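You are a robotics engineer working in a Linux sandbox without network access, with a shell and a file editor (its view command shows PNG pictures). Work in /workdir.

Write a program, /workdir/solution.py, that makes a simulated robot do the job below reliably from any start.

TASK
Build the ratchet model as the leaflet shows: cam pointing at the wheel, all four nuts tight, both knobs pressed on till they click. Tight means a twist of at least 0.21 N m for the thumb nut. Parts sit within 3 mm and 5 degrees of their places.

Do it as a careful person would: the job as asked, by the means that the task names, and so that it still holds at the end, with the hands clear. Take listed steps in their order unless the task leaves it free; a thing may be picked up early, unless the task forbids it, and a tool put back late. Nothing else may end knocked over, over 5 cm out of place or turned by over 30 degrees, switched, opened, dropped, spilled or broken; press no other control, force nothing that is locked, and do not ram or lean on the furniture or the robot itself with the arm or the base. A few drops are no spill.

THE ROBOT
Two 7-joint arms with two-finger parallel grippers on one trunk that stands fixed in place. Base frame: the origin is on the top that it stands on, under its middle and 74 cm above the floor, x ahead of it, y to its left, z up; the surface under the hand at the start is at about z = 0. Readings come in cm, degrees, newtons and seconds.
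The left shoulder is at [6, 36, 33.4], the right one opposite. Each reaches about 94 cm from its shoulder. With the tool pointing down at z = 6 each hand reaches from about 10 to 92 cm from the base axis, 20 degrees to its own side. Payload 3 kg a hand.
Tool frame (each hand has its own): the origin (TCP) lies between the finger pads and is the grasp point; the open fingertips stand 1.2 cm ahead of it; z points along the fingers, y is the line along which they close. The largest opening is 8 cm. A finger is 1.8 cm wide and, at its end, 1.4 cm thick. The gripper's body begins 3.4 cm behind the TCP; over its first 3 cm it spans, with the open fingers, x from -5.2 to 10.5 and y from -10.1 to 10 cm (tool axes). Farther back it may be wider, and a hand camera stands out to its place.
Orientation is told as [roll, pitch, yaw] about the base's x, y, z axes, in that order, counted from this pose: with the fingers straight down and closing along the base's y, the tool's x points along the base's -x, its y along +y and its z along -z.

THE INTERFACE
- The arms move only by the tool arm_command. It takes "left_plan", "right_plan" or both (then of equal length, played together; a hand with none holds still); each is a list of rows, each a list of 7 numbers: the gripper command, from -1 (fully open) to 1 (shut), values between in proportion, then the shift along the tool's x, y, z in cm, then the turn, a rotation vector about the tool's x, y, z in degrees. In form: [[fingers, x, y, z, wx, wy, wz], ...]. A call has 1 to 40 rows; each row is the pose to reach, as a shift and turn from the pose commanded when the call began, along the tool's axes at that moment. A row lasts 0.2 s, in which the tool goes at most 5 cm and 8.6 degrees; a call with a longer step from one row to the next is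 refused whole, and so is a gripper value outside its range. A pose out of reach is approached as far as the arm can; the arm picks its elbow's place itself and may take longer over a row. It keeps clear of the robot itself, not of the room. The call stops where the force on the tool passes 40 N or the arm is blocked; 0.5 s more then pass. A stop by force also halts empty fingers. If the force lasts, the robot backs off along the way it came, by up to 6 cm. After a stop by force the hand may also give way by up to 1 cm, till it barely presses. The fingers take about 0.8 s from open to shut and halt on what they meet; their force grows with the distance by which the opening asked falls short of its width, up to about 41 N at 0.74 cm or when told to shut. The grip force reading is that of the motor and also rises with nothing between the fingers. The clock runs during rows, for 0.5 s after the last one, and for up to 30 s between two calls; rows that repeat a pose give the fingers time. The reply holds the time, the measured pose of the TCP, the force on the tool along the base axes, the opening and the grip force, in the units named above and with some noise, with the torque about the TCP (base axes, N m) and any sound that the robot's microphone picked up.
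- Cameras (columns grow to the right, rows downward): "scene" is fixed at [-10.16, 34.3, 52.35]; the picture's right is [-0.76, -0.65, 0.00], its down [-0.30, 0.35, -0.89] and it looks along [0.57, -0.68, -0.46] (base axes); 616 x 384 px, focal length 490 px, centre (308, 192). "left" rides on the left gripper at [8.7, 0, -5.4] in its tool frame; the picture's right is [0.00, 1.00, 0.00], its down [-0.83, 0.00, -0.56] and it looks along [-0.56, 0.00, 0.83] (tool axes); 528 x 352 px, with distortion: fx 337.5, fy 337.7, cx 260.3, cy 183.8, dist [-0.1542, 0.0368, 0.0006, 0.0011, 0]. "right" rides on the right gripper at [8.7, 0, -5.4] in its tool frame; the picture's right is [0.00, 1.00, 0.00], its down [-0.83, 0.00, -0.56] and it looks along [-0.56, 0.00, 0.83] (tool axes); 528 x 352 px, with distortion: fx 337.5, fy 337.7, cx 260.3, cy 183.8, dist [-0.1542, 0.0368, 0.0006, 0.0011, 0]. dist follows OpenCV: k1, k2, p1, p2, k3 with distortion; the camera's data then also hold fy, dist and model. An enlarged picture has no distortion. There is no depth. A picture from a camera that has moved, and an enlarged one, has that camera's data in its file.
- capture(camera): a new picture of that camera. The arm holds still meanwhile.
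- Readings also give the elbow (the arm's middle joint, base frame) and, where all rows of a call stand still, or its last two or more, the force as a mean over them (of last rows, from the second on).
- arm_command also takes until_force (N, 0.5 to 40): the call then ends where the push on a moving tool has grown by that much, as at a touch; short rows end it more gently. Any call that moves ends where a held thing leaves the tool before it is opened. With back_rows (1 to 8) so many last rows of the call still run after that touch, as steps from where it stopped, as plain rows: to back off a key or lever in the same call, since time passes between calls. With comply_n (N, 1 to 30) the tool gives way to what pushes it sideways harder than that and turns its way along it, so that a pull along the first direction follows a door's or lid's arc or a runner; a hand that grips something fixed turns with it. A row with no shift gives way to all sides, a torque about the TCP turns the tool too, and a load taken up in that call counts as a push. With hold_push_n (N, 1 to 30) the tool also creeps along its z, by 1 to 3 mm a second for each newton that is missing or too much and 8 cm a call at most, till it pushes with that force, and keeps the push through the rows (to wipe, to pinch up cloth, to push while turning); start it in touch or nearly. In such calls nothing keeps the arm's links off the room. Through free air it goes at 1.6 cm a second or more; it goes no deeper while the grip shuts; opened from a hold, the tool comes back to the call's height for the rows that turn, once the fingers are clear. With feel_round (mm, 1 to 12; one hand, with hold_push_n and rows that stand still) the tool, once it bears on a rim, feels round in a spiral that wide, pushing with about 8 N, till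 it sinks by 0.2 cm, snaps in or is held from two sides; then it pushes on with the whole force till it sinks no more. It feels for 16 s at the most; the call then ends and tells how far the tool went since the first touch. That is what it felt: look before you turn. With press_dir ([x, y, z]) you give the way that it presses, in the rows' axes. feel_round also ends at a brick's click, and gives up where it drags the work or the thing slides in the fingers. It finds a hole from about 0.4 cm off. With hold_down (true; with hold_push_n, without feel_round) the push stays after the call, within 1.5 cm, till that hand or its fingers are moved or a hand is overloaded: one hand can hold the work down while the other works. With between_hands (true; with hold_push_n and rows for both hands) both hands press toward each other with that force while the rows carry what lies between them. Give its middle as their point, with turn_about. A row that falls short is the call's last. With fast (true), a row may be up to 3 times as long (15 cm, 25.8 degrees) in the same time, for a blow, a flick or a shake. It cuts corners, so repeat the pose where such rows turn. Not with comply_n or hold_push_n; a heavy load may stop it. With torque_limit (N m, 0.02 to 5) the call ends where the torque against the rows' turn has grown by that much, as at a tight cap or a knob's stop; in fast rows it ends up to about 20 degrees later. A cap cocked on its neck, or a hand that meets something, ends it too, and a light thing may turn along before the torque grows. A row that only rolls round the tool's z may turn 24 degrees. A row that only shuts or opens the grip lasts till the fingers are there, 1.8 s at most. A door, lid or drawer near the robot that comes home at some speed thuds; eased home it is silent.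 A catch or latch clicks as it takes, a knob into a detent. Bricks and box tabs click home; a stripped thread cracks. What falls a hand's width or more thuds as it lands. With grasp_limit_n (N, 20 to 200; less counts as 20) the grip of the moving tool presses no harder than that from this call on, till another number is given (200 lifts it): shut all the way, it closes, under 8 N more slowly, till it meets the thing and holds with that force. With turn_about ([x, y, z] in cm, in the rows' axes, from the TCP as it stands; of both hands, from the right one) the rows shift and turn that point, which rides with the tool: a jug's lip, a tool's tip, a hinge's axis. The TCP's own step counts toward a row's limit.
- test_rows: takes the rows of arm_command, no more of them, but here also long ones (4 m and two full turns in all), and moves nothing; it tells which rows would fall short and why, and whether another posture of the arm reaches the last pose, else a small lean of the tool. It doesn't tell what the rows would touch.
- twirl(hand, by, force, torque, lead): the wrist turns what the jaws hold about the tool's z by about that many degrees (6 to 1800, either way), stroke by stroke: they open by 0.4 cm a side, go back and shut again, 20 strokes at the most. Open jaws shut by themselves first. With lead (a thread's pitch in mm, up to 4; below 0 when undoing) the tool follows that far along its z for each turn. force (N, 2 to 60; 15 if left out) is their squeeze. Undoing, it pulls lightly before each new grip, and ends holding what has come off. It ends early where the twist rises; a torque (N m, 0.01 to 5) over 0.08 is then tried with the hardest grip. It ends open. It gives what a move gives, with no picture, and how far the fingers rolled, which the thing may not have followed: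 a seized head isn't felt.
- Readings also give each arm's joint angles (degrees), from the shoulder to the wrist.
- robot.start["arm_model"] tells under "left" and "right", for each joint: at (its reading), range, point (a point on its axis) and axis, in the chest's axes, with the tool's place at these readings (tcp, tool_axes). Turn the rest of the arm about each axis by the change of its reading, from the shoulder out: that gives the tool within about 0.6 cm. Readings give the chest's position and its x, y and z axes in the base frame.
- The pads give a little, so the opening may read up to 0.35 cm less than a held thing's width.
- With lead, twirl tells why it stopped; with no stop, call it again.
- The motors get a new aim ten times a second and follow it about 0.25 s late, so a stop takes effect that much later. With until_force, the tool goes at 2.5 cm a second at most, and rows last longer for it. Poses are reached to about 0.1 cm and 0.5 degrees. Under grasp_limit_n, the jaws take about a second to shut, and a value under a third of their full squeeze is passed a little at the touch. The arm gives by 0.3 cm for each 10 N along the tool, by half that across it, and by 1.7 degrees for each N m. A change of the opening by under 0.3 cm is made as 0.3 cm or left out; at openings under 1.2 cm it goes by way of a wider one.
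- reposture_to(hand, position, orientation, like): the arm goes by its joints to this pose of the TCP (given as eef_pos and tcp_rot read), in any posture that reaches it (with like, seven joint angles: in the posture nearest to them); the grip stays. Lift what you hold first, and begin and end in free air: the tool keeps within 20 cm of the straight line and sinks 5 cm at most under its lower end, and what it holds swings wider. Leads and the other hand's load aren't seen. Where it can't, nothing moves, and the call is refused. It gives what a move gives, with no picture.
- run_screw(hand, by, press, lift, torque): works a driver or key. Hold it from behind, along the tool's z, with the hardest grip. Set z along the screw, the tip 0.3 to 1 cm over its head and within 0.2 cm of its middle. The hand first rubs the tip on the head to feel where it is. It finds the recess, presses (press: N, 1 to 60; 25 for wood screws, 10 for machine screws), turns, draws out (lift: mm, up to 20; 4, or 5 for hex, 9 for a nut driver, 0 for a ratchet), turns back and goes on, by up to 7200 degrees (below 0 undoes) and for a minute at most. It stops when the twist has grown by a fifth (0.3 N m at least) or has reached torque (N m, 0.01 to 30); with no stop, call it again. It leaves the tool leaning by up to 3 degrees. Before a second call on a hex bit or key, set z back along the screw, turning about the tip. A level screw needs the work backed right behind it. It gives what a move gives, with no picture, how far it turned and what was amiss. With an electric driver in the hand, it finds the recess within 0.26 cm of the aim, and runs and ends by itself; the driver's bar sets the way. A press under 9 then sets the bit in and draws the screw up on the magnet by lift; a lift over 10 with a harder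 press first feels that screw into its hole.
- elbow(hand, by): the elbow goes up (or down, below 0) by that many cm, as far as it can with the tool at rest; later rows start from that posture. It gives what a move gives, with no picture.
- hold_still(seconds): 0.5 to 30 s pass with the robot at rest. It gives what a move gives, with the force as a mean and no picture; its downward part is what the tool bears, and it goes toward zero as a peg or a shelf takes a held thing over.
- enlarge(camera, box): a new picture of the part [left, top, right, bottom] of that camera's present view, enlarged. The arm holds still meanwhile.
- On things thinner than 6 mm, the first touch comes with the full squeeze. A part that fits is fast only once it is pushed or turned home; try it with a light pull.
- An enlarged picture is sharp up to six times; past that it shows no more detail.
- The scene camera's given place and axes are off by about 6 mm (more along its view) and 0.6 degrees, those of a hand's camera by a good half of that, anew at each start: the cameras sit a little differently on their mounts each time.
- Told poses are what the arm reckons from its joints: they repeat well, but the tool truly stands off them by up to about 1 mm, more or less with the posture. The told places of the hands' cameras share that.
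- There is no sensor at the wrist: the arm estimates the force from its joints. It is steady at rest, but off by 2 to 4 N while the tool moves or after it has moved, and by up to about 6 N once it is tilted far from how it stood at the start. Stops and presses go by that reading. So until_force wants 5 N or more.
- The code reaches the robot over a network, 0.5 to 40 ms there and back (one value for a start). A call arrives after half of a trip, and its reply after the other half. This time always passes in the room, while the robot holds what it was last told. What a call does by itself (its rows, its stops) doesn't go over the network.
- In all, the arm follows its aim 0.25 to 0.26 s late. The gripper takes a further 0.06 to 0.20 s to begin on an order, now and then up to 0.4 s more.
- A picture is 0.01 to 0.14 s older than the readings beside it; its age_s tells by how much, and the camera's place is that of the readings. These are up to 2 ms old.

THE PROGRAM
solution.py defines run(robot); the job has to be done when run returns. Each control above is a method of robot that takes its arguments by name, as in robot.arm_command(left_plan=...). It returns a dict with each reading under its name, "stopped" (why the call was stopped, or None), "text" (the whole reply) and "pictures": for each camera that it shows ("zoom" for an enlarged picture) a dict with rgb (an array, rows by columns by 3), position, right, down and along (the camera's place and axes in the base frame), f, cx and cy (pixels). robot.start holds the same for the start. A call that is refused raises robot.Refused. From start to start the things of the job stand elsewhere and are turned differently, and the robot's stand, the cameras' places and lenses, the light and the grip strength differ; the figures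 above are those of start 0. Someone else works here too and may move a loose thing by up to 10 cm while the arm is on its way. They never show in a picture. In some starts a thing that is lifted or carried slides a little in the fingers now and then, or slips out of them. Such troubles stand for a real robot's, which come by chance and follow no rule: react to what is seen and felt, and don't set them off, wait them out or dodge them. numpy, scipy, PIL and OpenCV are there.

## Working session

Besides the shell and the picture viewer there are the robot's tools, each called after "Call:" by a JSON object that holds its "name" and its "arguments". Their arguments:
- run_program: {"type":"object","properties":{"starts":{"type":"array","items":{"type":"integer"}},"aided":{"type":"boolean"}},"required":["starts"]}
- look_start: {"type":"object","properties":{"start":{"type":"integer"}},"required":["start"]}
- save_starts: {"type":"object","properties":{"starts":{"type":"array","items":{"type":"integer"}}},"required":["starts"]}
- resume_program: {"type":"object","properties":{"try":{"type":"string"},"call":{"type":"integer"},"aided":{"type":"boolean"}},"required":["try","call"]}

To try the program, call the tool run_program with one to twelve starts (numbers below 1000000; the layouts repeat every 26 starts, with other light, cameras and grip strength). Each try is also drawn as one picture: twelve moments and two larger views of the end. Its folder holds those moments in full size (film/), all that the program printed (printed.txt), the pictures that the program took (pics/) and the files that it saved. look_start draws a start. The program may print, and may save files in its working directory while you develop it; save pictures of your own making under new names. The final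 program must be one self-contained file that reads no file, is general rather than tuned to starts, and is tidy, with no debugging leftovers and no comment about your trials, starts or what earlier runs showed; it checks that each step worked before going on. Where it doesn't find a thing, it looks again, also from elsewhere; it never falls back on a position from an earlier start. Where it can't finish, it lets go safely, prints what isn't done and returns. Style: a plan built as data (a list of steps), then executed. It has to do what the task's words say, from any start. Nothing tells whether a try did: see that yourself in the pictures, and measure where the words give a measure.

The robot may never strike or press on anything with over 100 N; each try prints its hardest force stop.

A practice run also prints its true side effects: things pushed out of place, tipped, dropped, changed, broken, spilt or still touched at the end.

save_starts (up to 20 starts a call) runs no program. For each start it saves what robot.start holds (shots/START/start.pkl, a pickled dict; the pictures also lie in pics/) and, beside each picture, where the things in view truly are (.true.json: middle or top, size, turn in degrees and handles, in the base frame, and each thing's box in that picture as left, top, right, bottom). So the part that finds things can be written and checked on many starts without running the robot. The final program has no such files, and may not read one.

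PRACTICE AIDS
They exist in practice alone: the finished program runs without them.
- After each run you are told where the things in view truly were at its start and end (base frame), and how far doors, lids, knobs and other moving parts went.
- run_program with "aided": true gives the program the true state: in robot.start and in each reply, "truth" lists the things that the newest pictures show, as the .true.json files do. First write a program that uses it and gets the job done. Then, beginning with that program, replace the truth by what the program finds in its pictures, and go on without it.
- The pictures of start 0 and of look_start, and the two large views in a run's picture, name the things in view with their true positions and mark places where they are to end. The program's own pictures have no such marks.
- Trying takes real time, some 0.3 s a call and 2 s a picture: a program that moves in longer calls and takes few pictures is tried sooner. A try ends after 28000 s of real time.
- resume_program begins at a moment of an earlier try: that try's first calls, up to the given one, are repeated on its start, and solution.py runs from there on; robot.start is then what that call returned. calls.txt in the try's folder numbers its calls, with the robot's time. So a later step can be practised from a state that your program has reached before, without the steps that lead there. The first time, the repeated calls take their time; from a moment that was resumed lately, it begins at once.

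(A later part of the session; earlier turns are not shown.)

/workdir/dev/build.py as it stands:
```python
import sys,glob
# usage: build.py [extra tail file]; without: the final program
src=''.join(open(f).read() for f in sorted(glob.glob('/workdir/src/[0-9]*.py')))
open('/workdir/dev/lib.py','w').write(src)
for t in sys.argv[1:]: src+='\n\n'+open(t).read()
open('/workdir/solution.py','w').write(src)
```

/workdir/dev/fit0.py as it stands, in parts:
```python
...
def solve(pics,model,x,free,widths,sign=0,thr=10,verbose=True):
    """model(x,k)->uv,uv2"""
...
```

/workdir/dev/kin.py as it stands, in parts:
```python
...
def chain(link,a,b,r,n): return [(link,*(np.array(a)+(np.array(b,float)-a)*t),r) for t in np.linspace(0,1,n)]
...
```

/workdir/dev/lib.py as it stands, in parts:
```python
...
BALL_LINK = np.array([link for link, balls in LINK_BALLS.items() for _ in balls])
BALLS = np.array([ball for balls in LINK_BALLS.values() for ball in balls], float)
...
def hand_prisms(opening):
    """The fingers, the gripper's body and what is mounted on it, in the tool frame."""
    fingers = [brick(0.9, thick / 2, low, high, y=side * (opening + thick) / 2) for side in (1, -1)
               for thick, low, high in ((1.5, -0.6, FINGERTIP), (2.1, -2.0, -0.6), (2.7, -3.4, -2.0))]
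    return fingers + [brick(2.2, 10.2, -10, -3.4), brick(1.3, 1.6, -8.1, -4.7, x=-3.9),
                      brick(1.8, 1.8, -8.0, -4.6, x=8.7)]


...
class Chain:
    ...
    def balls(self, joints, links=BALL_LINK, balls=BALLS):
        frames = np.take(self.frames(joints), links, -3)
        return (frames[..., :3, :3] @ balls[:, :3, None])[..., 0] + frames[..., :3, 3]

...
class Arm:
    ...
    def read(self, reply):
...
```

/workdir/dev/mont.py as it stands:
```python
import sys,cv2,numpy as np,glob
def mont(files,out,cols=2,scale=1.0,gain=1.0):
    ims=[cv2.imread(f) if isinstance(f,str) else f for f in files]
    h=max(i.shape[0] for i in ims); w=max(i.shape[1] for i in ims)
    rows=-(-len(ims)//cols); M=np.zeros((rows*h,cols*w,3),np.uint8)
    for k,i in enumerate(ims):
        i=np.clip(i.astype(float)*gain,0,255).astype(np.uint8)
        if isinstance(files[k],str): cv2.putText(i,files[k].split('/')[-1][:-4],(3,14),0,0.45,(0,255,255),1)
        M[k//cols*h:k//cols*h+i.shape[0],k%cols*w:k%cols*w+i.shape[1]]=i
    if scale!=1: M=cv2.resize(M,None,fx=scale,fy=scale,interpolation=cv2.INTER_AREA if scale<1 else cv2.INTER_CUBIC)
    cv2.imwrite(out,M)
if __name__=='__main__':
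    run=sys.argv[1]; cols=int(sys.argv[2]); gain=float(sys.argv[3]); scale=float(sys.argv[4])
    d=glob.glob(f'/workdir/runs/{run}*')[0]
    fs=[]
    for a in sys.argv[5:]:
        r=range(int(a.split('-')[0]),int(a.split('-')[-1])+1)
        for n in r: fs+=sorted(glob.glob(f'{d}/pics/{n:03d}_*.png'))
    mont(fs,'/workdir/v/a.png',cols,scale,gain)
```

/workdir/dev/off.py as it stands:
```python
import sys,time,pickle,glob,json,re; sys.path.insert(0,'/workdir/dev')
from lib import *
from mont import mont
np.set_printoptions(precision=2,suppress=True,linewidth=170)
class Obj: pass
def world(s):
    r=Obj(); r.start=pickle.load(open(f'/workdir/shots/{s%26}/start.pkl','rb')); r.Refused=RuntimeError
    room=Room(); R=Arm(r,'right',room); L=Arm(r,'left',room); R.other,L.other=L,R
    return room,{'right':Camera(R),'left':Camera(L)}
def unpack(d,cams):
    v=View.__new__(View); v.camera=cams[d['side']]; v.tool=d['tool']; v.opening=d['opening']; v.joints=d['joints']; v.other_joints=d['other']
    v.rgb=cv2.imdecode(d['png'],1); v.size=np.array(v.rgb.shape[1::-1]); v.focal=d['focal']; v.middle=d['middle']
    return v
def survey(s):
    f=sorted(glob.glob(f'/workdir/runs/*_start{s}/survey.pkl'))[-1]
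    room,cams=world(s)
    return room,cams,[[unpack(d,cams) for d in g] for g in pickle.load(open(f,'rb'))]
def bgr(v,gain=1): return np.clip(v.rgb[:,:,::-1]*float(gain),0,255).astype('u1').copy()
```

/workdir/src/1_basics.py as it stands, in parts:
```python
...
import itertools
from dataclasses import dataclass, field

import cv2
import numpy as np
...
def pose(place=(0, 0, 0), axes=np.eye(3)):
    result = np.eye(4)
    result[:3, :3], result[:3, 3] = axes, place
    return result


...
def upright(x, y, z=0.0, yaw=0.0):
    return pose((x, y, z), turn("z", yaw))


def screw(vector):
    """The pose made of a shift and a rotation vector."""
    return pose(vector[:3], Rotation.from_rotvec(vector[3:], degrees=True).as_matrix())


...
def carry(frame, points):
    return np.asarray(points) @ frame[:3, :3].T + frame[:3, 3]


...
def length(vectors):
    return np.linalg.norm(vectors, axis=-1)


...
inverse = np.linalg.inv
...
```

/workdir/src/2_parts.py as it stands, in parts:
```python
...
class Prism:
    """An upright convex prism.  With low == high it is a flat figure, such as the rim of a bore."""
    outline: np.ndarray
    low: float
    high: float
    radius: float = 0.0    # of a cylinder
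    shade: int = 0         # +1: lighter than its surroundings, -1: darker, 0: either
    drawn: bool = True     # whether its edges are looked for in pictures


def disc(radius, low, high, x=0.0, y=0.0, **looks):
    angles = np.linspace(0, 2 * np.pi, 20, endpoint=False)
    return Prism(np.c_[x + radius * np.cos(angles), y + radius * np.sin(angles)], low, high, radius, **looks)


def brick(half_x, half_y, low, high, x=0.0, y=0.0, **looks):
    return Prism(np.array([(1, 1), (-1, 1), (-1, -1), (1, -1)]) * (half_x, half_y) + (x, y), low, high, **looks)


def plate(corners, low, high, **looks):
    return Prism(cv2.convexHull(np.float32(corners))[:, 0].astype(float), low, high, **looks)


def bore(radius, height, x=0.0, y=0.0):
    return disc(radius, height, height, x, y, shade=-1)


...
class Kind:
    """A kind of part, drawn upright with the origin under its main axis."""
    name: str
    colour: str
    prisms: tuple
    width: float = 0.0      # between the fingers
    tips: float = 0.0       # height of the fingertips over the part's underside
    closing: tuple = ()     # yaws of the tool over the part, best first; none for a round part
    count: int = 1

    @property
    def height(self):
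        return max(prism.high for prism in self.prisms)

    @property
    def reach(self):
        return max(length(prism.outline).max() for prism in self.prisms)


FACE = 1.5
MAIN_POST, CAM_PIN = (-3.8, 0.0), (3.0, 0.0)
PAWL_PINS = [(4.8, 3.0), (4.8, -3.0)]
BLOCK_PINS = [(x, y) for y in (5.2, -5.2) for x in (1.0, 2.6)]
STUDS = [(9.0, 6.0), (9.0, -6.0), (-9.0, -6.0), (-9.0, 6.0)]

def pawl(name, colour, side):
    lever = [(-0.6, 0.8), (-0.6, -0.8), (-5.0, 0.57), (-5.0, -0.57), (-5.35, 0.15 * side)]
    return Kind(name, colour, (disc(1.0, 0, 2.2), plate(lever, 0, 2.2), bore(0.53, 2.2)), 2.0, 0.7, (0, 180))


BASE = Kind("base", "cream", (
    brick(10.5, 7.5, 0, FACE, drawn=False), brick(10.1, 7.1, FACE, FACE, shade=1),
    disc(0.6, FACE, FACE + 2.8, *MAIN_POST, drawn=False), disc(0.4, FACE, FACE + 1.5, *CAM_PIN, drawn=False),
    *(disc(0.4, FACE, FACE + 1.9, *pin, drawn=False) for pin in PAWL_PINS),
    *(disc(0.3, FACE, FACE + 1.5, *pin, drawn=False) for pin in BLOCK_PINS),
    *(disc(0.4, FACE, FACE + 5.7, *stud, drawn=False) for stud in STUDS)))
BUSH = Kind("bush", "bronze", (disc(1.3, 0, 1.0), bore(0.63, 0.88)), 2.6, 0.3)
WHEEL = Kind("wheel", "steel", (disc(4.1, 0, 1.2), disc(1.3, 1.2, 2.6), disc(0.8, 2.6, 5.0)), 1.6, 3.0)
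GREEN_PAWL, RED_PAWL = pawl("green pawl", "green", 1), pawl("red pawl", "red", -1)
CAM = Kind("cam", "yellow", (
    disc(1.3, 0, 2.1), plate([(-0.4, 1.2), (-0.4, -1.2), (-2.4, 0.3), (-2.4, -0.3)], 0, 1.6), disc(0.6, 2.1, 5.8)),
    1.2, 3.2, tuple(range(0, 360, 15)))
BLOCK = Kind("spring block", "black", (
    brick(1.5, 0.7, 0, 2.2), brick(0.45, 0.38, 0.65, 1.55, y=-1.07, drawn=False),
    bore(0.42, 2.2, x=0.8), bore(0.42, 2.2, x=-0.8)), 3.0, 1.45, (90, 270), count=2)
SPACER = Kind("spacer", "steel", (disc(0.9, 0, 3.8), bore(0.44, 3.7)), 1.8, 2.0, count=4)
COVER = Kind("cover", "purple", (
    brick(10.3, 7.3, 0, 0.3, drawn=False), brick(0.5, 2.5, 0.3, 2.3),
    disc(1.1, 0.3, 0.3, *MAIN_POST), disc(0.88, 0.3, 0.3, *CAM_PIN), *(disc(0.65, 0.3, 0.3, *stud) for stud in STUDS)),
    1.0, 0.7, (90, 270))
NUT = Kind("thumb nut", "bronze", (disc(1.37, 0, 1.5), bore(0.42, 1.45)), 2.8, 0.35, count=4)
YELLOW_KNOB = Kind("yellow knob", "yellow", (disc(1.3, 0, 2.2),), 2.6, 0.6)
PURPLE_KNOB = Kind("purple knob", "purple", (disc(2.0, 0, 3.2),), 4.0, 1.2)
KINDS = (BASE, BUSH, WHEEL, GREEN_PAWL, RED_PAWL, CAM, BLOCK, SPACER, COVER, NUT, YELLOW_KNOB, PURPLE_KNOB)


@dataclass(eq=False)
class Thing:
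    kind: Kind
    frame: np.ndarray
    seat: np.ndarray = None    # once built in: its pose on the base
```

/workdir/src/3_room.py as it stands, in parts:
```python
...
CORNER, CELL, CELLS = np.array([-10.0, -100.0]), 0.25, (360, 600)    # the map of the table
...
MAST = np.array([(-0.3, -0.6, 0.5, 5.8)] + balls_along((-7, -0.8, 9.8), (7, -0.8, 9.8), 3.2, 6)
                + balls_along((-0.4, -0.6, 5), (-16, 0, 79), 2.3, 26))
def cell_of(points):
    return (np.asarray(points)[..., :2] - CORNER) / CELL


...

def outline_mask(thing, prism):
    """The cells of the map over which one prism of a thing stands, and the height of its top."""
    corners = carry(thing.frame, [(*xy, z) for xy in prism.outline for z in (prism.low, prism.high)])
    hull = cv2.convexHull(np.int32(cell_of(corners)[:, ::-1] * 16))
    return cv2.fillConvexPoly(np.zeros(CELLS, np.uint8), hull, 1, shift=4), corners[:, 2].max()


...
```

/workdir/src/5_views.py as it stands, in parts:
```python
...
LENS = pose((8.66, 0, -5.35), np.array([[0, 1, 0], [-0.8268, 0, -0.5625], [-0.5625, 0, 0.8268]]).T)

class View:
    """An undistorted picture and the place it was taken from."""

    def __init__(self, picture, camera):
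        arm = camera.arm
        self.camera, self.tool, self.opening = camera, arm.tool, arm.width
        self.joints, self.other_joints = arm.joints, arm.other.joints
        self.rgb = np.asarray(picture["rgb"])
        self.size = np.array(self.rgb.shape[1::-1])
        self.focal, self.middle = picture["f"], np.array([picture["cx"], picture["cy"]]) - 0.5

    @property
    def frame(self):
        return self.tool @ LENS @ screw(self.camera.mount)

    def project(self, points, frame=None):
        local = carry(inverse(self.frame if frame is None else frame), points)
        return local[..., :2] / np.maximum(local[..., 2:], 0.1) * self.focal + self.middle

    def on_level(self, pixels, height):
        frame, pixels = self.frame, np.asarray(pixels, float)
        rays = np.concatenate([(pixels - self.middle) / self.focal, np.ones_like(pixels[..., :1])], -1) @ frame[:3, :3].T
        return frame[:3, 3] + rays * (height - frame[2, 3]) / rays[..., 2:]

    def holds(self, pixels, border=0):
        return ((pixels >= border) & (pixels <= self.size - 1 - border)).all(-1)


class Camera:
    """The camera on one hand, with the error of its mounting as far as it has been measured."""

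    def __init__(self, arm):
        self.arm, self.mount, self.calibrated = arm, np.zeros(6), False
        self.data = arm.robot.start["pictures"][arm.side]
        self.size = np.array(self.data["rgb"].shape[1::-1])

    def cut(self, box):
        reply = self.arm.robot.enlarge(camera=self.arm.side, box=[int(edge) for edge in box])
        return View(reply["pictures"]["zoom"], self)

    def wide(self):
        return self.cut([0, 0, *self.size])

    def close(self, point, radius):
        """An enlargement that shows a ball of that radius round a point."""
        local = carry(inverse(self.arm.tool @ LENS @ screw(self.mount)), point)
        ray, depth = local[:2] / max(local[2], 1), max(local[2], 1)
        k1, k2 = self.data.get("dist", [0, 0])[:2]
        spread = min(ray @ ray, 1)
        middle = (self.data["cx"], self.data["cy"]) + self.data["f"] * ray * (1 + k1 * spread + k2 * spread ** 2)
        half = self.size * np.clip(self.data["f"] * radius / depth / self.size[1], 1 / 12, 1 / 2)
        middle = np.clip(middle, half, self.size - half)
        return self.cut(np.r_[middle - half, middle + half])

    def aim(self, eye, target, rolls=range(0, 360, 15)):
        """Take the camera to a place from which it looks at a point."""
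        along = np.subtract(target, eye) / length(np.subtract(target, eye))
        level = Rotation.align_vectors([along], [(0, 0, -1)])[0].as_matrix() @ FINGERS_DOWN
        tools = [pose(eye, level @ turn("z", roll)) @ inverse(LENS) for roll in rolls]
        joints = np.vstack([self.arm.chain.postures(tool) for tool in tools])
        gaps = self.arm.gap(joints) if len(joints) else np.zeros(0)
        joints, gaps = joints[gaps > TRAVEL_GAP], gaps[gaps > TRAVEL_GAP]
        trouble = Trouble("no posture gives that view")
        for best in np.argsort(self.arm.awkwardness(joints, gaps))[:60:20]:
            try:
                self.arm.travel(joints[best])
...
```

View /workdir/v/a.png

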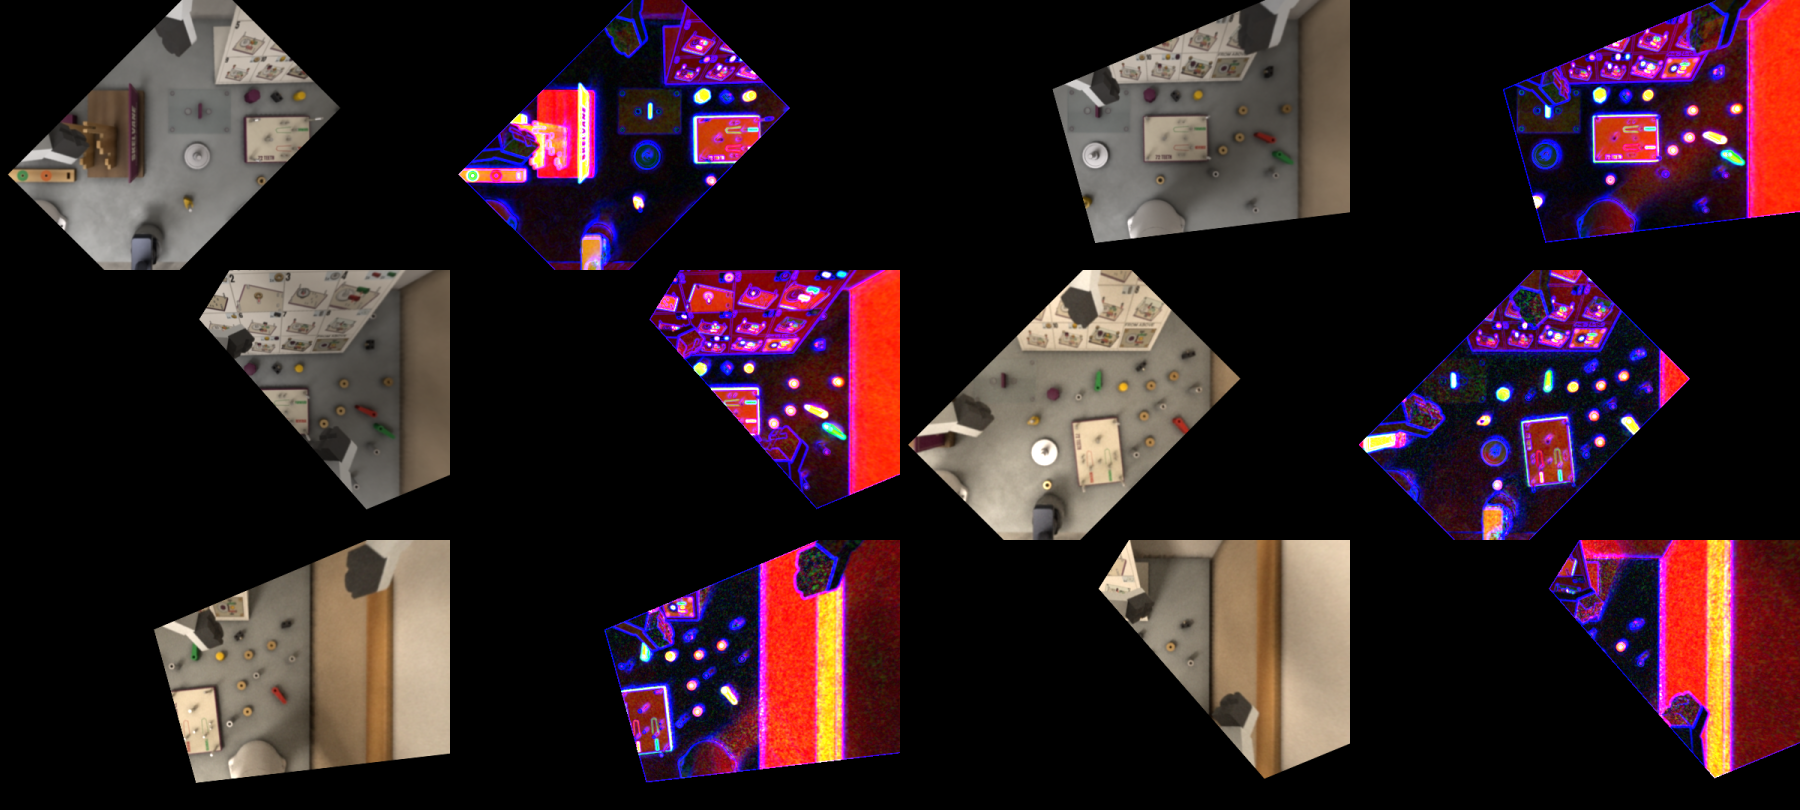

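```bash
cd /workdir && python3 - <<'E'
import sys; sys.path.insert(0,'/workdir/dev')
from off import *
L=pickle.load(open('runs/007_start7/log.pkl','rb'))
idx=[0,1,2,3,4,5,10,20,30]
mont([L[i]['pic']['rgb'][:,:,::-1] for i in idx],'/workdir/v/a.png',3,1,1.1)
E
```

```text
(no output)
```

View /workdir/v/a.png

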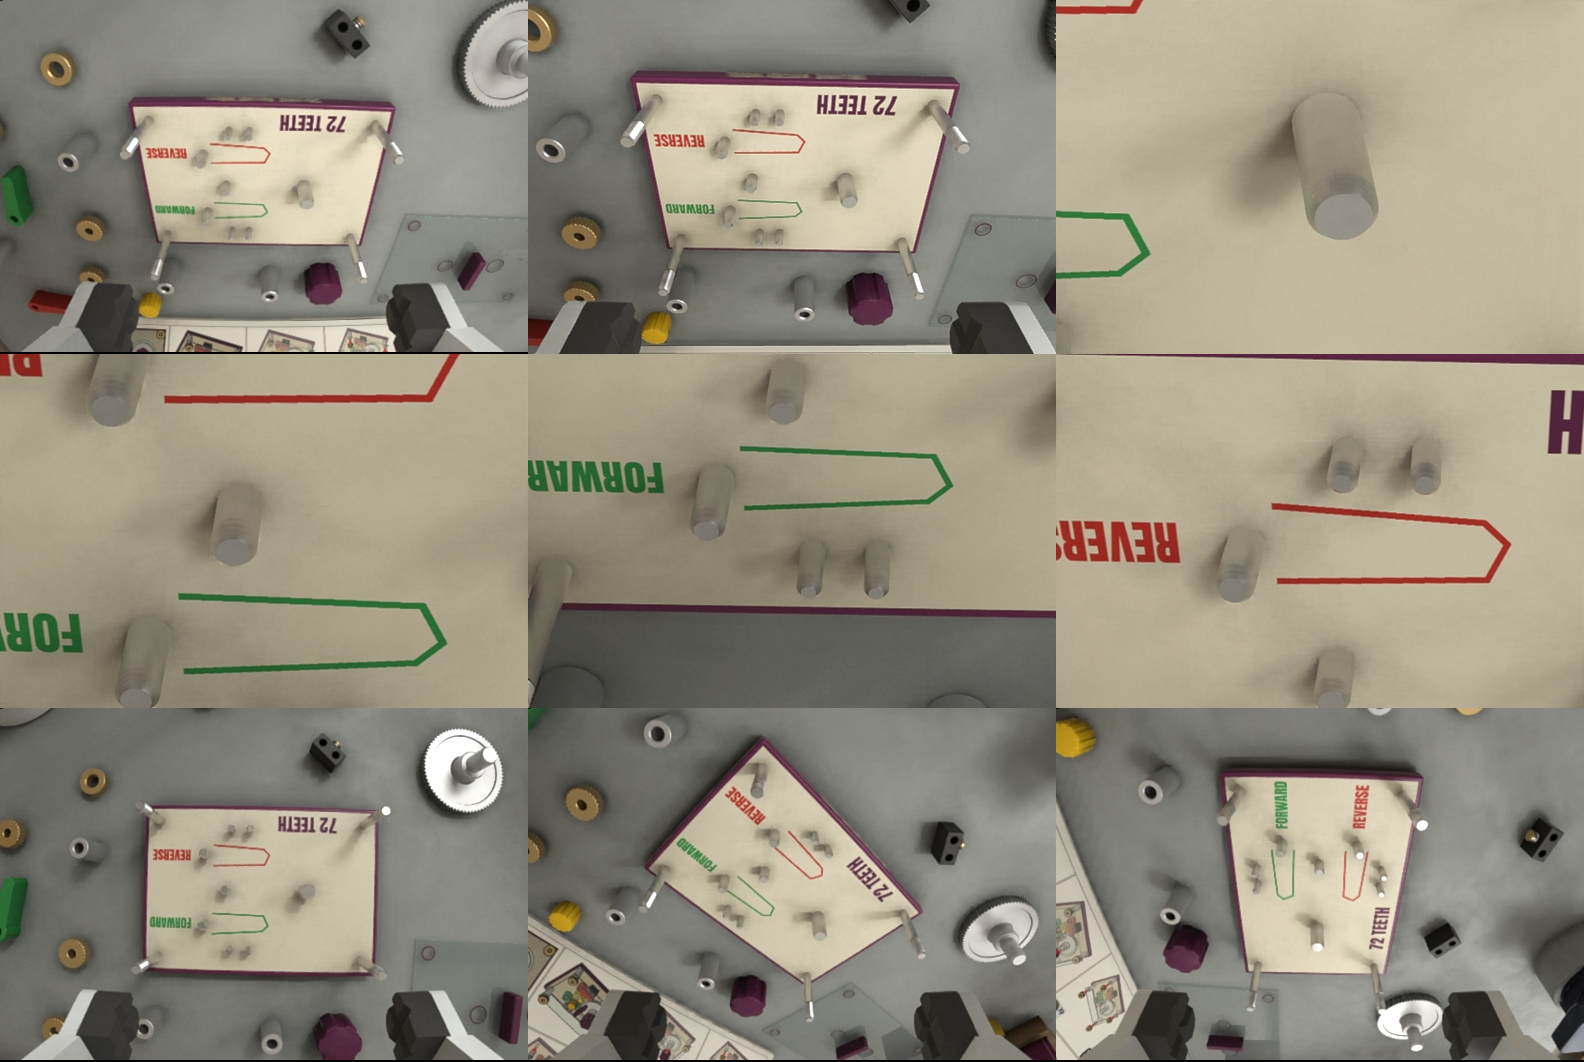

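```bash
cd /workdir && python3 - <<'E'
import re
s=open('src/1_basics.py').read()
s=s.replace("from dataclasses import dataclass, field\n","from dataclasses import dataclass\nfrom functools import cached_property\n")
open('src/1_basics.py','w').write(s)
s=open('src/2_parts.py').read()
s=s.replace('''    drawn: bool = True     # whether its edges are looked for in pictures
''','''    drawn: bool = True     # whether its edges are looked for in pictures
    own: bool = True       # whether it has the part's own colour
    clear: bool = False
''')
s=s.replace('''    count: int = 1
''','''    count: int = 1
    level: float = 0.0      # height at which the part shows best from above
    sign: tuple = ()        # a colour and the points that have it: tells the part from itself turned round
''')
a=s.index('def pawl('); b=s.index('@dataclass(eq=False)\nclass Thing')
s=s[:a]+'''def pawl(name, colour, side):
    lever = [(-0.6, 0.8), (-0.6, -0.8), (-5.0, 0.57), (-5.0, -0.57), (-5.35, 0.15 * side)]
    return Kind(name, colour, (disc(1.0, 0, 2.2), plate(lever, 0, 2.2), bore(0.53, 2.2)),
                width=2.0, tips=0.7, closing=(0, 180), level=1.2)


def post(radius, height, place):
    return disc(radius, FACE, FACE + height, *place, drawn=False, own=False)


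BASE = Kind("base", "cream", (
    brick(10.5, 7.5, 0, FACE, drawn=False, own=False), brick(10.1, 7.1, FACE, FACE, shade=1),
    post(0.6, 2.8, MAIN_POST), post(0.4, 1.5, CAM_PIN), *(post(0.4, 1.9, pin) for pin in PAWL_PINS),
    *(post(0.3, 1.5, pin) for pin in BLOCK_PINS), *(post(0.4, 5.7, stud) for stud in STUDS)),
    closing=(0,), level=FACE, sign=("green", [(x, y, FACE) for x in np.arange(6.2, 9.6, 0.1) for y in (2.7, 3, 3.3)]))
BUSH = Kind("bush", "bronze", (disc(1.3, 0, 1.0), bore(0.63, 0.88)), width=2.6, tips=0.3, level=0.7)
WHEEL = Kind("wheel", "steel", (disc(4.1, 0, 1.2), disc(1.3, 1.2, 2.6), disc(0.8, 2.6, 5.0)),
             width=1.6, tips=3.0, level=1.2)
GREEN_PAWL, RED_PAWL = pawl("green pawl", "green", 1), pawl("red pawl", "red", -1)
CAM = Kind("cam", "yellow", (
    disc(1.3, 0, 2.1), plate([(-0.4, 1.2), (-0.4, -1.2), (-2.4, 0.3), (-2.4, -0.3)], 0, 1.6),
    disc(0.6, 2.1, 5.8, own=False)), width=1.2, tips=3.2, closing=tuple(range(0, 360, 15)), level=1.2)
BLOCK = Kind("spring block", "black", (
    brick(1.5, 0.7, 0, 2.2), brick(0.45, 0.38, 0.65, 1.55, y=-1.07, drawn=False, own=False),
    bore(0.42, 2.2, x=0.8), bore(0.42, 2.2, x=-0.8)), width=3.0, tips=1.45, closing=(90, 270), count=2, level=1.2,
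    sign=("bronze", [(x, y, 1.5) for x in (-0.2, 0, 0.2) for y in (-1.25, -1.35)]))
SPACER = Kind("spacer", "steel", (disc(0.9, 0, 3.8), bore(0.44, 3.7)), width=1.8, tips=2.0, count=4, level=3.8)
COVER = Kind("cover", "purple", (
    brick(10.3, 7.3, 0, 0.3, drawn=False, own=False, clear=True), brick(0.5, 2.5, 0.3, 2.3),
    *(disc(radius, 0.3, 0.3, *place, own=False) for radius, place in
      [(1.1, MAIN_POST), (0.88, CAM_PIN)] + [(0.65, stud) for stud in STUDS])),
    width=1.0, tips=0.7, closing=(90, 270), level=1.3)
NUT = Kind("thumb nut", "bronze", (disc(1.37, 0, 1.5), bore(0.42, 1.45)), width=2.8, tips=0.35, count=4, level=1.0)
YELLOW_KNOB = Kind("yellow knob", "yellow", (disc(1.3, 0, 2.2),), width=2.6, tips=0.6, level=1.1)
PURPLE_KNOB = Kind("purple knob", "purple", (disc(2.0, 0, 3.2),), width=4.0, tips=1.2, level=1.6)
KINDS = (BASE, GREEN_PAWL, RED_PAWL, CAM, YELLOW_KNOB, PURPLE_KNOB, COVER, BUSH, NUT, WHEEL, BLOCK, SPACER)


'''+s[b:]
s=s.replace('''    @property
    def reach(self):
        return max(length(prism.outline).max() for prism in self.prisms)
''','''    @property
    def reach(self):
        return max(length(prism.outline).max() for prism in self.prisms if prism.own)
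''')
s=s.replace('''    clear: bool = False
''','''    clear: bool = False

    def corners(self, levels=None):
        return np.array([(*xy, z) for z in levels or (self.low, self.high) for xy in self.outline])
''')
s=s.replace("return disc(radius, height, height, x, y, shade=-1)","return disc(radius, height, height, x, y, shade=-1, own=False)")
open('src/2_parts.py','w').write(s)
s=open('src/3_room.py').read()
s=s.replace("corners = carry(thing.frame, [(*xy, z) for xy in prism.outline for z in (prism.low, prism.high)])","corners = carry(thing.frame, prism.corners())")
s=s.replace('''    hull = cv2.convexHull(np.int32(cell_of(corners)[:, ::-1] * 16))
    return cv2.fillConvexPoly(np.zeros(CELLS, np.uint8), hull, 1, shift=4), corners[:, 2].max()
''','''    return fill(np.zeros(CELLS, np.uint8), cell_of(corners)[:, ::-1], 1), corners[:, 2].max()
''')
s=s.replace('''def outline_mask(''','''def fill(image, pixels, value):
    """Paint the convex hull of some pixels."""
    return cv2.fillConvexPoly(image, cv2.convexHull(np.int32(np.clip(pixels, -9999, 9999) * 16)), value, shift=4)


def outline_mask(''')
open('src/3_room.py','w').write(s)
s=open('src/5_views.py').read()
s=s.replace('''

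class View:''','''
TINTS = {    # hue (degrees) and saturation of the parts' colours, with the table taken as grey
    "cream": (-15, 55, 0.075, 0.26), "bronze": (-3, 38, 0.24, 0.85), "yellow": (10, 48, 0.85, 9),
    "green": (60, 140, 0.2, 9), "red": (-42, -8, 0.55, 9), "purple": (-105, -46, 0.22, 9)}


class View:''')
s=s.replace('''        return ((pixels >= border) & (pixels <= self.size - 1 - border)).all(-1)
''','''        return ((pixels >= border) & (pixels <= self.size - 1 - border)).all(-1)

    @cached_property
    def smooth(self):
        return cv2.GaussianBlur(self.rgb.astype(np.float32), (0, 0), 1.0)

    @cached_property
    def tones(self):
        """Brightness and two colour differences, all as logarithms."""
        return np.log(self.smooth + 4) @ np.float32([[0.333, 0.707, -0.408], [0.333, 0, 0.816], [0.333, -0.707, -0.408]])

    def evidence(self, colour):
        """How much each pixel speaks for a part of that colour."""
        if colour in ("steel", "black"):
            return self.tones[..., 0] * (1 if colour == "steel" else -1)
        warm, green = np.moveaxis(self.tones[..., 1:] - self.camera.tint, -1, 0)
        hue, saturation = np.degrees(np.arctan2(green, warm)), np.hypot(warm, green)
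        first, last, least, most = TINTS[colour]
        return np.float32((hue > first) & (hue < last) & (saturation > least) & (saturation < most))

    @cached_property
    def unblocked(self):
        """1 where the robot itself is not in the picture."""
        mask, frame, arm = np.ones(self.size[::-1], np.float32), self.frame, self.camera.arm
        for prism in hand_prisms(self.opening)[:6]:
            fill(mask, self.project(carry(self.tool, prism.corners() * (1.15, 1.03, 1))), 0)
        centres = np.vstack([MAST[:, :3], arm.other.chain.balls(self.other_joints),
                             arm.chain.balls(self.joints)[BALL_LINK < 5]])
        radii = np.r_[MAST[:, 3], BALLS[:, 3], BALLS[BALL_LINK < 5, 3]]
        rim = disc(1, 0, 0).corners([0])
        for centre, radius in zip(centres, radii):
            if carry(inverse(frame), centre)[2] > radius:
                facing = Rotation.align_vectors([centre - frame[:3, 3]], [(0, 0, 1)])[0].as_matrix()
                fill(mask, self.project(carry(pose(centre, facing), rim * radius)), 0)
        return mask


def flatten(views, image_of, points):
    """What the views show at a grid of points: the values, and where there are any."""
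    total, count = 0, 0
    for view in views:
        across, down = np.float32(np.moveaxis(view.project(points), -1, 0))
        seen = cv2.remap(view.unblocked, across, down, cv2.INTER_NEAREST)
        values = cv2.remap(image_of(view), across, down, cv2.INTER_LINEAR, borderMode=cv2.BORDER_REPLICATE)
        total, count = total + (values.T * seen.T).T, count + seen
    return (total.T / np.maximum(count, 1).T).T, count > 0


def grid(corner, cell, cells, level):
    x, y = np.meshgrid(*(start + cell * np.arange(count) for start, count in zip(corner, cells)), indexing="ij")
    return np.stack([x, y, np.full_like(x, level)], -1)
''')
s=s.replace("self.arm, self.mount, self.calibrated = arm, np.zeros(6), False","self.arm, self.mount, self.calibrated, self.tint = arm, np.zeros(6), False, None")
s=s.replace('''    def close(self''','''    def quarters(self):
        half = self.size * 0.52
        return [self.cut(np.r_[corner, corner + half]) for corner in itertools.product(*zip((0, 0), self.size - half))]

    def close(self''')
open('src/5_views.py','w').write(s)
E
cat > src/6_fitting.py <<'E'


# ---------------------------------------------------------------- measuring a part by its edges

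ON_TABLE = (1.0, 1.0, 0.03, 0, 0, 10)    # how far a pose may be off: shifts, then turns


def edge_points(kind, eye):
    """Points on a part's edges as seen from a place, all in its own frame: points, directions, shades."""
    rows = []
    for prism in (prism for prism in kind.prisms if prism.drawn):
        middle = prism.outline.mean(0)
        if prism.radius:
            angles = np.linspace(0, 2 * np.pi, int(16 + 28 * prism.radius), endpoint=False)
            spokes = np.c_[np.cos(angles), np.sin(angles)]
            rim = np.c_[middle + prism.radius * spokes, -spokes[:, 1], spokes[:, 0]]
            towards = eye[:2] - middle
            half = np.arccos(min(prism.radius / length(towards), 1))
            sides = np.arctan2(towards[1], towards[0]) + np.array([half, -half])
            uprights = middle + prism.radius * np.c_[np.cos(sides), np.sin(sides)]
        else:
            uprights = prism.outline
            rim = np.array([(*(a + share * (b - a)), *((b - a) / length(b - a)))
                            for a, b in zip(prism.outline, np.roll(prism.outline, -1, axis=0))
                            for share in np.linspace(0, 1, min(int(length(b - a) / 0.15) + 3, 70))[1:-1]])
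        flat = prism.low == prism.high
        rows += [(x, y, z, dx, dy, 0, prism.shade, 0.15 if flat else -0.01 if z == prism.high else 0.01)
                 for z in {prism.low, prism.high} for x, y, dx, dy in rim]
        rows += [(x, y, z, 0, 0, 1, 0, 0) for z in np.arange(prism.low + 0.2, prism.high - 0.1, 0.15) for x, y in uprights]
    rows = np.array(rows)
    shown = ~hidden(rows[:, :3] + rows[:, 7:] * (0, 0, 1), eye, kind.prisms, -0.04)
    return rows[shown, :3], rows[shown, 3:6], rows[shown, 6]


def hidden(points, eye, prisms, margin):
    """Which points cannot be seen from a place because of the prisms, grown by a margin."""
    result, rays = np.zeros(len(points), bool), eye - points
    for prism in (prism for prism in prisms if prism.high > prism.low and not prism.clear):
        sides = np.roll(prism.outline, -1, axis=0) - prism.outline
        normals = np.c_[sides[:, 1], -sides[:, 0], 0 * sides[:, 0]] / length(sides)[:, None]
        limits = np.r_[(normals[:, :2] * prism.outline).sum(1) + margin, prism.high + max(margin, 0), -prism.low]
        normals = np.vstack([normals, (0, 0, 1), (0, 0, -1)])
        speeds = rays @ normals.T + 1e-12
        crossings = (limits - points @ normals.T) / speeds
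        result |= np.where(speeds < 0, crossings, 0).max(1).clip(0) < np.where(speeds > 0, crossings, 1).min(1).clip(None, 1)
    return result


@dataclass
class Edges:
    """Edges found in one view near those of the drawing."""
    view: View
    points: np.ndarray
    pixels: np.ndarray
    normals: np.ndarray
    scales: np.ndarray     # cm per pixel
    strong: np.ndarray
    share: float           # of the drawing's edges that the view can show

    def misses(self, frame, camera_frame=None):
        offsets = self.view.project(carry(frame, self.points), camera_frame) - self.pixels
        return (offsets * self.normals).sum(1) * self.scales


def find_edges(view, kind, frame, others, reach):
    eye = view.frame[:3, 3]
    points, directions, shades = edge_points(kind, carry(inverse(frame), eye))
    places = carry(frame, points)
    pixels = view.project(places)
    shown = view.holds(pixels, 4) & (ndimage.map_coordinates(view.unblocked, pixels.T[::-1], order=0) > 0)
    for other in others:
        if length(other.frame[:2, 3] - frame[:2, 3]) < 20:
            back = inverse(other.frame)
            shown &= ~hidden(carry(back, places + (0, 0, 0.2)), carry(back, eye), other.kind.prisms, 0.15)
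    along = view.project(carry(frame, points + 0.01 * directions)) - pixels
    scales = length(places - eye) / view.focal
    shown &= length(along) * scales > 0.002
    points, pixels, along, scales, shades = (rows[shown] for rows in (points, pixels, along, scales, shades))
    along = along / length(along)[:, None]
    normals = np.c_[along[:, 1], -along[:, 0]]    # they point into a figure that is seen from above
    width = max(reach / scales.mean(), 3) if len(points) else 3
    steps = np.arange(-width - 1.5, width + 1.6, 0.5)
    samples = (pixels[:, None, None] + steps[:, None, None] * normals[:, None, None]
               + np.linspace(-3, 3, 4)[:, None] * along[:, None, None])
    profiles = np.stack([ndimage.map_coordinates(view.smooth[..., k], [samples[..., 1], samples[..., 0]], order=1,
                                                 mode="nearest").mean(-1) for k in range(3)], -1)
    slopes = profiles[:, 6:] - profiles[:, :-6]
    strength = np.where(shades[:, None] == 0, length(slopes), shades[:, None] * slopes.sum(-1) / np.sqrt(3))
    strength = strength / (profiles.mean((1, 2))[:, None] + 20)
    steps, rows = steps[3:-3], np.arange(len(points))
    peaks = (strength[:, 1:-1] >= strength[:, :-2]) & (strength[:, 1:-1] > strength[:, 2:])
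    best = (peaks * np.sqrt(strength[:, 1:-1].clip(0)) * np.exp(-(steps[1:-1] / width) ** 2)).argmax(1) + 1
    before, top, after = (strength[rows, best + k] for k in (-1, 0, 1))
    offsets = steps[best] + (0.25 * (before - after) / np.minimum(before - 2 * top + after, -1e-9)).clip(-0.5, 0.5)
    return Edges(view, points, pixels + offsets[:, None] * normals, normals, scales,
                 peaks[rows, best - 1] & (top > 0.06), shown.mean())


@dataclass
class Match:
    kind: Kind
    frame: np.ndarray
    support: float    # the share of the visible edges that were found where the drawing has them
    shown: float


def refine(kind, frame, views, others=(), slack=ON_TABLE, reaches=(0.4, 0.2, 0.1), mount_slack=np.zeros(6)):
    """Fit a part's pose, and if wanted the camera's mounting, to the edges in some views."""
    camera, slack = views[0].camera, np.r_[slack, mount_slack]
    free, first_mount, state = np.flatnonzero(slack), camera.mount.copy(), np.zeros(12)

    def placed(values):
        return pose(frame[:3, 3]) @ screw(values[:6]) @ pose(axes=frame[:3, :3])

    def misses(values):
        lens = LENS @ screw(first_mount + values[6:])
        return np.concatenate([edges.misses(placed(values), edges.view.tool @ lens) for edges in found])

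    for reach in reaches:
        found = [find_edges(view, kind, placed(state), others, reach) for view in views]
        strong, scales = (np.concatenate([getattr(edges, name) for edges in found]) for name in ("strong", "scales"))
        if strong.sum() < 12:
            return Match(kind, frame, 0.0, 0.0)
        noise = np.hypot(0.015, 0.5 * scales)
        for softness in (reach, reach / 2, reach / 4, reach / 4):
            errors = misses(state)
            jacobian = np.stack([misses(state + 1e-3 * np.eye(12)[k]) - errors for k in free], 1) / 1e-3
            weights = strong / (1 + (errors / np.hypot(softness, noise)) ** 2) ** 2 / noise ** 2
            weights = weights * min(1, 60 * len(views) / strong.sum())
            normal = jacobian.T @ (jacobian * weights[:, None]) + np.diag(slack[free] ** -2.0)
            state[free] -= np.linalg.solve(normal, jacobian.T @ (weights * errors) + state[free] / slack[free] ** 2)
        camera.mount = first_mount + state[6:]
    support = (strong & (np.abs(misses(state)) < np.hypot(0.05, 1.2 * scales))).mean()
    return Match(kind, placed(state), support, max(edges.share for edges in found))


# ---------------------------------------------------------------- finding a part by its colour and outline

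def sketch(kind, yaw, slant, cell, half):
    """How a part shows in the evidence at its level, seen along a slant (cm aside per cm of height)."""
    image = np.zeros((2 * half + 1,) * 2, np.float32)
    side, top, hole = {"steel": (0, 1, -0.7), "black": (1, 0.6, 1)}.get(kind.colour, (1, 1, 0))

    def pixels(points):
        points = carry(upright(0, 0, 0, yaw), points)
        return ((points[:, :2] - (points[:, 2:] - kind.level) * slant) / cell + half)[:, ::-1]
    for prism in kind.prisms:
        if prism.own or (prism.drawn and prism.high > prism.low):
            fill(image, pixels(prism.corners()), side * prism.own)
            fill(image, pixels(prism.corners([prism.high])), top * prism.own)
        elif prism.shade < 0:
            fill(image, pixels(prism.corners()), hole)
    return cv2.GaussianBlur(image, (0, 0), 0.8)


def likely_places(kind, views, centre, radius, close=True):
    """Poses near a point at which the views look like the part, best first, each with its likeness."""
    cell = (0.08 if close else 0.2) * (2.5 if kind is BASE else 1)
    eye = views[0].frame[:3, 3]
    slant = (eye[:2] - centre[:2]) / (eye[2] - kind.level) * close
    half = int((kind.reach + 0.6 + 1.2 * length(slant) + (kind is BASE)) / cell)
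    steps = int(radius / cell)
    points = grid(centre[:2] - (half + steps) * cell, cell, (2 * (half + steps) + 1,) * 2, kind.level)
    evidence, seen = flatten(views, lambda view: view.evidence(kind.colour), points)
    if not seen.any():
        return []
    evidence = np.float32(np.where(seen, evidence, np.median(evidence[seen])))
    evidence += 0.04 * np.float32(np.indices(seen.shape).sum(0) % 2)
    yaws = range(0, 180 if kind.sign or kind is COVER else 360, 6 if close or kind is BASE else 20) if kind.closing else [0]
    scores = np.array([cv2.matchTemplate(evidence, sketch(kind, yaw, slant, cell, half), cv2.TM_CCOEFF_NORMED)
                       for yaw in yaws])
    best = scores.max(0) * seen[half:-half, half:-half]
    peaks = np.argwhere((best == ndimage.maximum_filter(best, int(2.5 / cell))) & (best > 0.45))
    places = [(best[i, j], upright(*points[i + half, j + half, :2], 0, yaws[scores[:, i, j].argmax()])) for i, j in peaks]
    return sorted(places, key=lambda place: -place[0])


def sign_strength(kind, frame, views):
    if not kind.sign:
        return 0.0
    colour, points = kind.sign
    values, seen = flatten(views, lambda view: view.evidence(colour), carry(frame, points)[None])
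    return (values * seen).mean()


def recognise(kind, views, centre, radius, others):
    """The part of this kind that the views show near a point, if there is one."""
    best, best_score = None, 0
    for likeness, frame in likely_places(kind, views, centre, radius)[:2]:
        for half_turn in (0, 180) if kind.sign or kind is COVER else (0,):
            match = refine(kind, frame @ upright(0, 0, 0, half_turn), views, others, reaches=(0.6, 0.3, 0.15, 0.1))
            score = match.support + likeness + 2 * sign_strength(kind, match.frame, views)
            if score > best_score:
                best, best_score = match, score
                best.likeness = likeness
    return best
E
python3 dev/build.py; cat >> dev/off.py <<'E'
def truth(s):
    seen={}
    for f in glob.glob(f'/workdir/shots/{s%26}/pics/*.true.json'):
        d=json.load(open(f))
        for t in (d if isinstance(d,list) else d.get('things',d)): seen[(t['name'],tuple(t['centre']))]=t
    return list(seen.values())
def overlay(v,kind,frame,others=(),gain=1.3,k=1,reach=0.1):
    im=bgr(v,gain)
    if k!=1: im=cv2.resize(im,None,fx=k,fy=k,interpolation=cv2.INTER_CUBIC)
    e=find_edges(v,kind,frame,others,reach)
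    if len(e.points)==0: return im
    ok=e.strong&(np.abs(e.misses(frame))<np.hypot(.05,1.2*e.scales))
    for (u,w),o in zip((v.project(carry(frame,e.points))+.5)*k-.5,ok): cv2.circle(im,(int(round(u)),int(round(w))),1,(0,255,0) if o else (0,0,255),-1)
    return im
E
cat > dev/t.py <<'E'
import sys; sys.path.insert(0,'/workdir/dev')
from off import *
for s in (0,5):
    room,cams,G=survey(s); C=cams['right']
    v,seen=flatten(G[0][:1],lambda v:v.tones,grid((15,-45),.5,(60,90),0)); C.tint=np.median(v[seen],0)[1:]; print(C.tint)
    for gi in (0,3):
      g=G[gi]; c=g[0].on_level(g[0].middle,0)
      for kind in KINDS:
        t=time.time(); P=likely_places(kind,g[1:],c,45,close=False)
        print(s,gi,kind.name,len(P),' '.join('%.2f(%.0f,%.0f)'%(l,*f[:2,3]) for l,f in P[:6]),'%.1fs'%(time.time()-t))
E
python3 dev/t.py
```

```text
[0.03 0.01]
0 0 base 1 0.87(34,-42) 0.1s
0 0 green pawl 2 0.57(36,-48) 0.57(37,-53) 0.2s
0 0 red pawl 0  0.1s
0 0 cam 2 0.84(48,-49) 0.72(12,-13) 0.1s
0 0 yellow knob 2 0.77(13,-13) 0.76(48,-49) 0.0s
0 0 purple knob 4 0.81(47,-34) 0.73(40,25) 0.63(46,5) 0.62(24,5) 0.1s
0 0 cover 16 0.81(43,-17) 0.76(36,-31) 0.72(28,-31) 0.65(40,26) 0.62(49,6) 0.62(22,6) 0.1s
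0 0 bush 2 0.81(20,-37) 0.46(21,25) 0.1s
0 0 thumb nut 8 0.88(20,-37) 0.51(21,25) 0.51(22,3) 0.50(22,8) 0.50(48,3) 0.49(48,8) 0.1s
0 0 wheel 16 0.67(28,-16) 0.57(-3,-11) 0.56(37,-35) 0.53(2,20) 0.52(30,-36) 0.52(-3,16) 0.1s
0 0 spring block 101 0.91(40,24) 0.81(68,-3) 0.81(14,-13) 0.81(34,-39) 0.80(42,-17) 0.79(48,-48) 0.1s
0 0 spacer 1 0.53(21,-35) 0.0s
0 3 base 5 0.92(33,-42) 0.61(67,-93) 0.57(16,-92) 0.56(19,-89) 0.56(62,-57) 0.1s
0 3 green pawl 4 0.81(28,-75) 0.80(27,-78) 0.58(37,-47) 0.57(36,-53) 0.2s
0 3 red pawl 2 0.80(33,-73) 0.80(34,-69) 0.2s
0 3 cam 5 0.74(48,-49) 0.66(14,-12) 0.64(13,-14) 0.48(61,-39) 0.48(61,-40) 0.1s
0 3 yellow knob 2 0.92(48,-49) 0.71(14,-13) 0.1s
0 3 purple knob 1 0.93(48,-34) 0.1s
0 3 cover 19 0.55(26,-45) 0.54(41,-44) 0.54(41,-45) 0.54(40,-17) 0.54(42,-16) 0.52(41,-36) 0.1s
0 3 bush 5 0.84(20,-37) 0.74(30,-58) 0.72(43,-64) 0.71(34,-63) 0.66(43,-78) 0.1s
0 3 thumb nut 6 0.87(30,-57) 0.87(20,-37) 0.86(34,-63) 0.85(43,-64) 0.80(43,-78) 0.49(37,-83) 0.0s
0 3 wheel 17 0.67(28,-16) 0.62(7,-51) 0.55(27,-69) 0.53(4,-19) 0.53(37,-36) 0.51(33,-78) 0.0s
0 3 spring block 91 0.89(34,-39) 0.83(48,-42) 0.80(13,-67) 0.79(14,-14) 0.79(29,-16) 0.79(9,-82) 0.1s
0 3 spacer 10 0.79(30,-56) 0.78(23,-54) 0.75(34,-62) 0.73(42,-63) 0.61(11,-66) 0.61(22,-73) 0.0s
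[0.14 0.02]
5 0 base 3 0.89(19,-16) 0.51(45,-51) 0.50(45,-53) 0.1s
5 0 green pawl 4 0.88(40,-16) 0.84(45,-16) 0.51(14,-19) 0.51(9,-20) 0.1s
5 0 red pawl 2 0.81(30,-42) 0.81(27,-44) 0.1s
5 0 cam 3 0.72(41,-24) 0.65(29,5) 0.55(29,3) 0.1s
5 0 yellow knob 2 0.94(41,-24) 0.63(30,4) 0.1s
5 0 purple knob 2 0.92(38,-1) 0.50(43,15) 0.1s
5 0 cover 16 0.84(43,15) 0.63(22,37) 0.54(30,-19) 0.53(30,-17) 0.53(30,-13) 0.53(30,-15) 0.1s
5 0 bush 7 0.76(31,-31) 0.75(23,-33) 0.75(41,-34) 0.73(44,-41) 0.57(9,0) 0.51(23,32) 0.0s
5 0 thumb nut 7 0.87(23,-33) 0.86(44,-41) 0.86(41,-33) 0.86(31,-31) 0.63(9,0) 0.62(23,32) 0.0s
5 0 wheel 23 0.74(19,1) 0.59(26,-28) 0.58(72,-20) 0.55(-0,18) 0.54(35,-15) 0.54(26,-19) 0.0s
5 0 spring block 101 0.84(23,-16) 0.83(20,1) 0.81(47,-30) 0.80(42,14) 0.80(51,-46) 0.79(51,-45) 0.1s
5 0 spacer 10 0.72(19,-28) 0.69(39,-47) 0.69(34,-36) 0.68(10,0) 0.67(23,-32) 0.66(31,-30) 0.0s
5 3 base 6 0.70(20,-17) 0.69(16,-63) 0.67(48,-62) 0.66(32,-62) 0.65(30,-62) 0.64(62,-60) 0.1s
5 3 green pawl 4 0.75(39,-17) 0.70(44,-15) 0.45(9,-20) 0.45(15,-20) 0.1s
5 3 red pawl 2 0.92(30,-42) 0.85(26,-44) 0.1s
5 3 cam 1 0.64(41,-24) 0.1s
5 3 yellow knob 1 0.92(41,-24) 0.0s
5 3 purple knob 0  0.0s
5 3 cover 14 0.66(27,-22) 0.65(26,-23) 0.62(14,-24) 0.61(13,-24) 0.60(17,-24) 0.59(20,-23) 0.1s
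5 3 bush 4 0.77(23,-33) 0.77(31,-31) 0.76(41,-33) 0.76(44,-41) 0.0s
5 3 thumb nut 7 0.87(44,-41) 0.86(23,-33) 0.85(31,-31) 0.84(41,-33) 0.49(7,-73) 0.49(60,-79) 0.0s
5 3 wheel 18 0.65(4,-19) 0.57(35,-15) 0.56(44,-10) 0.53(4,-22) 0.52(47,-85) 0.50(26,-19) 0.0s
5 3 spring block 89 0.83(41,-25) 0.81(51,-46) 0.81(24,-16) 0.80(38,-11) 0.78(5,-54) 0.78(48,-30) 0.1s
5 3 spacer 8 0.79(19,-27) 0.73(37,-9) 0.70(40,-47) 0.68(23,-33) 0.67(34,-36) 0.64(41,-33) 0.0s
```

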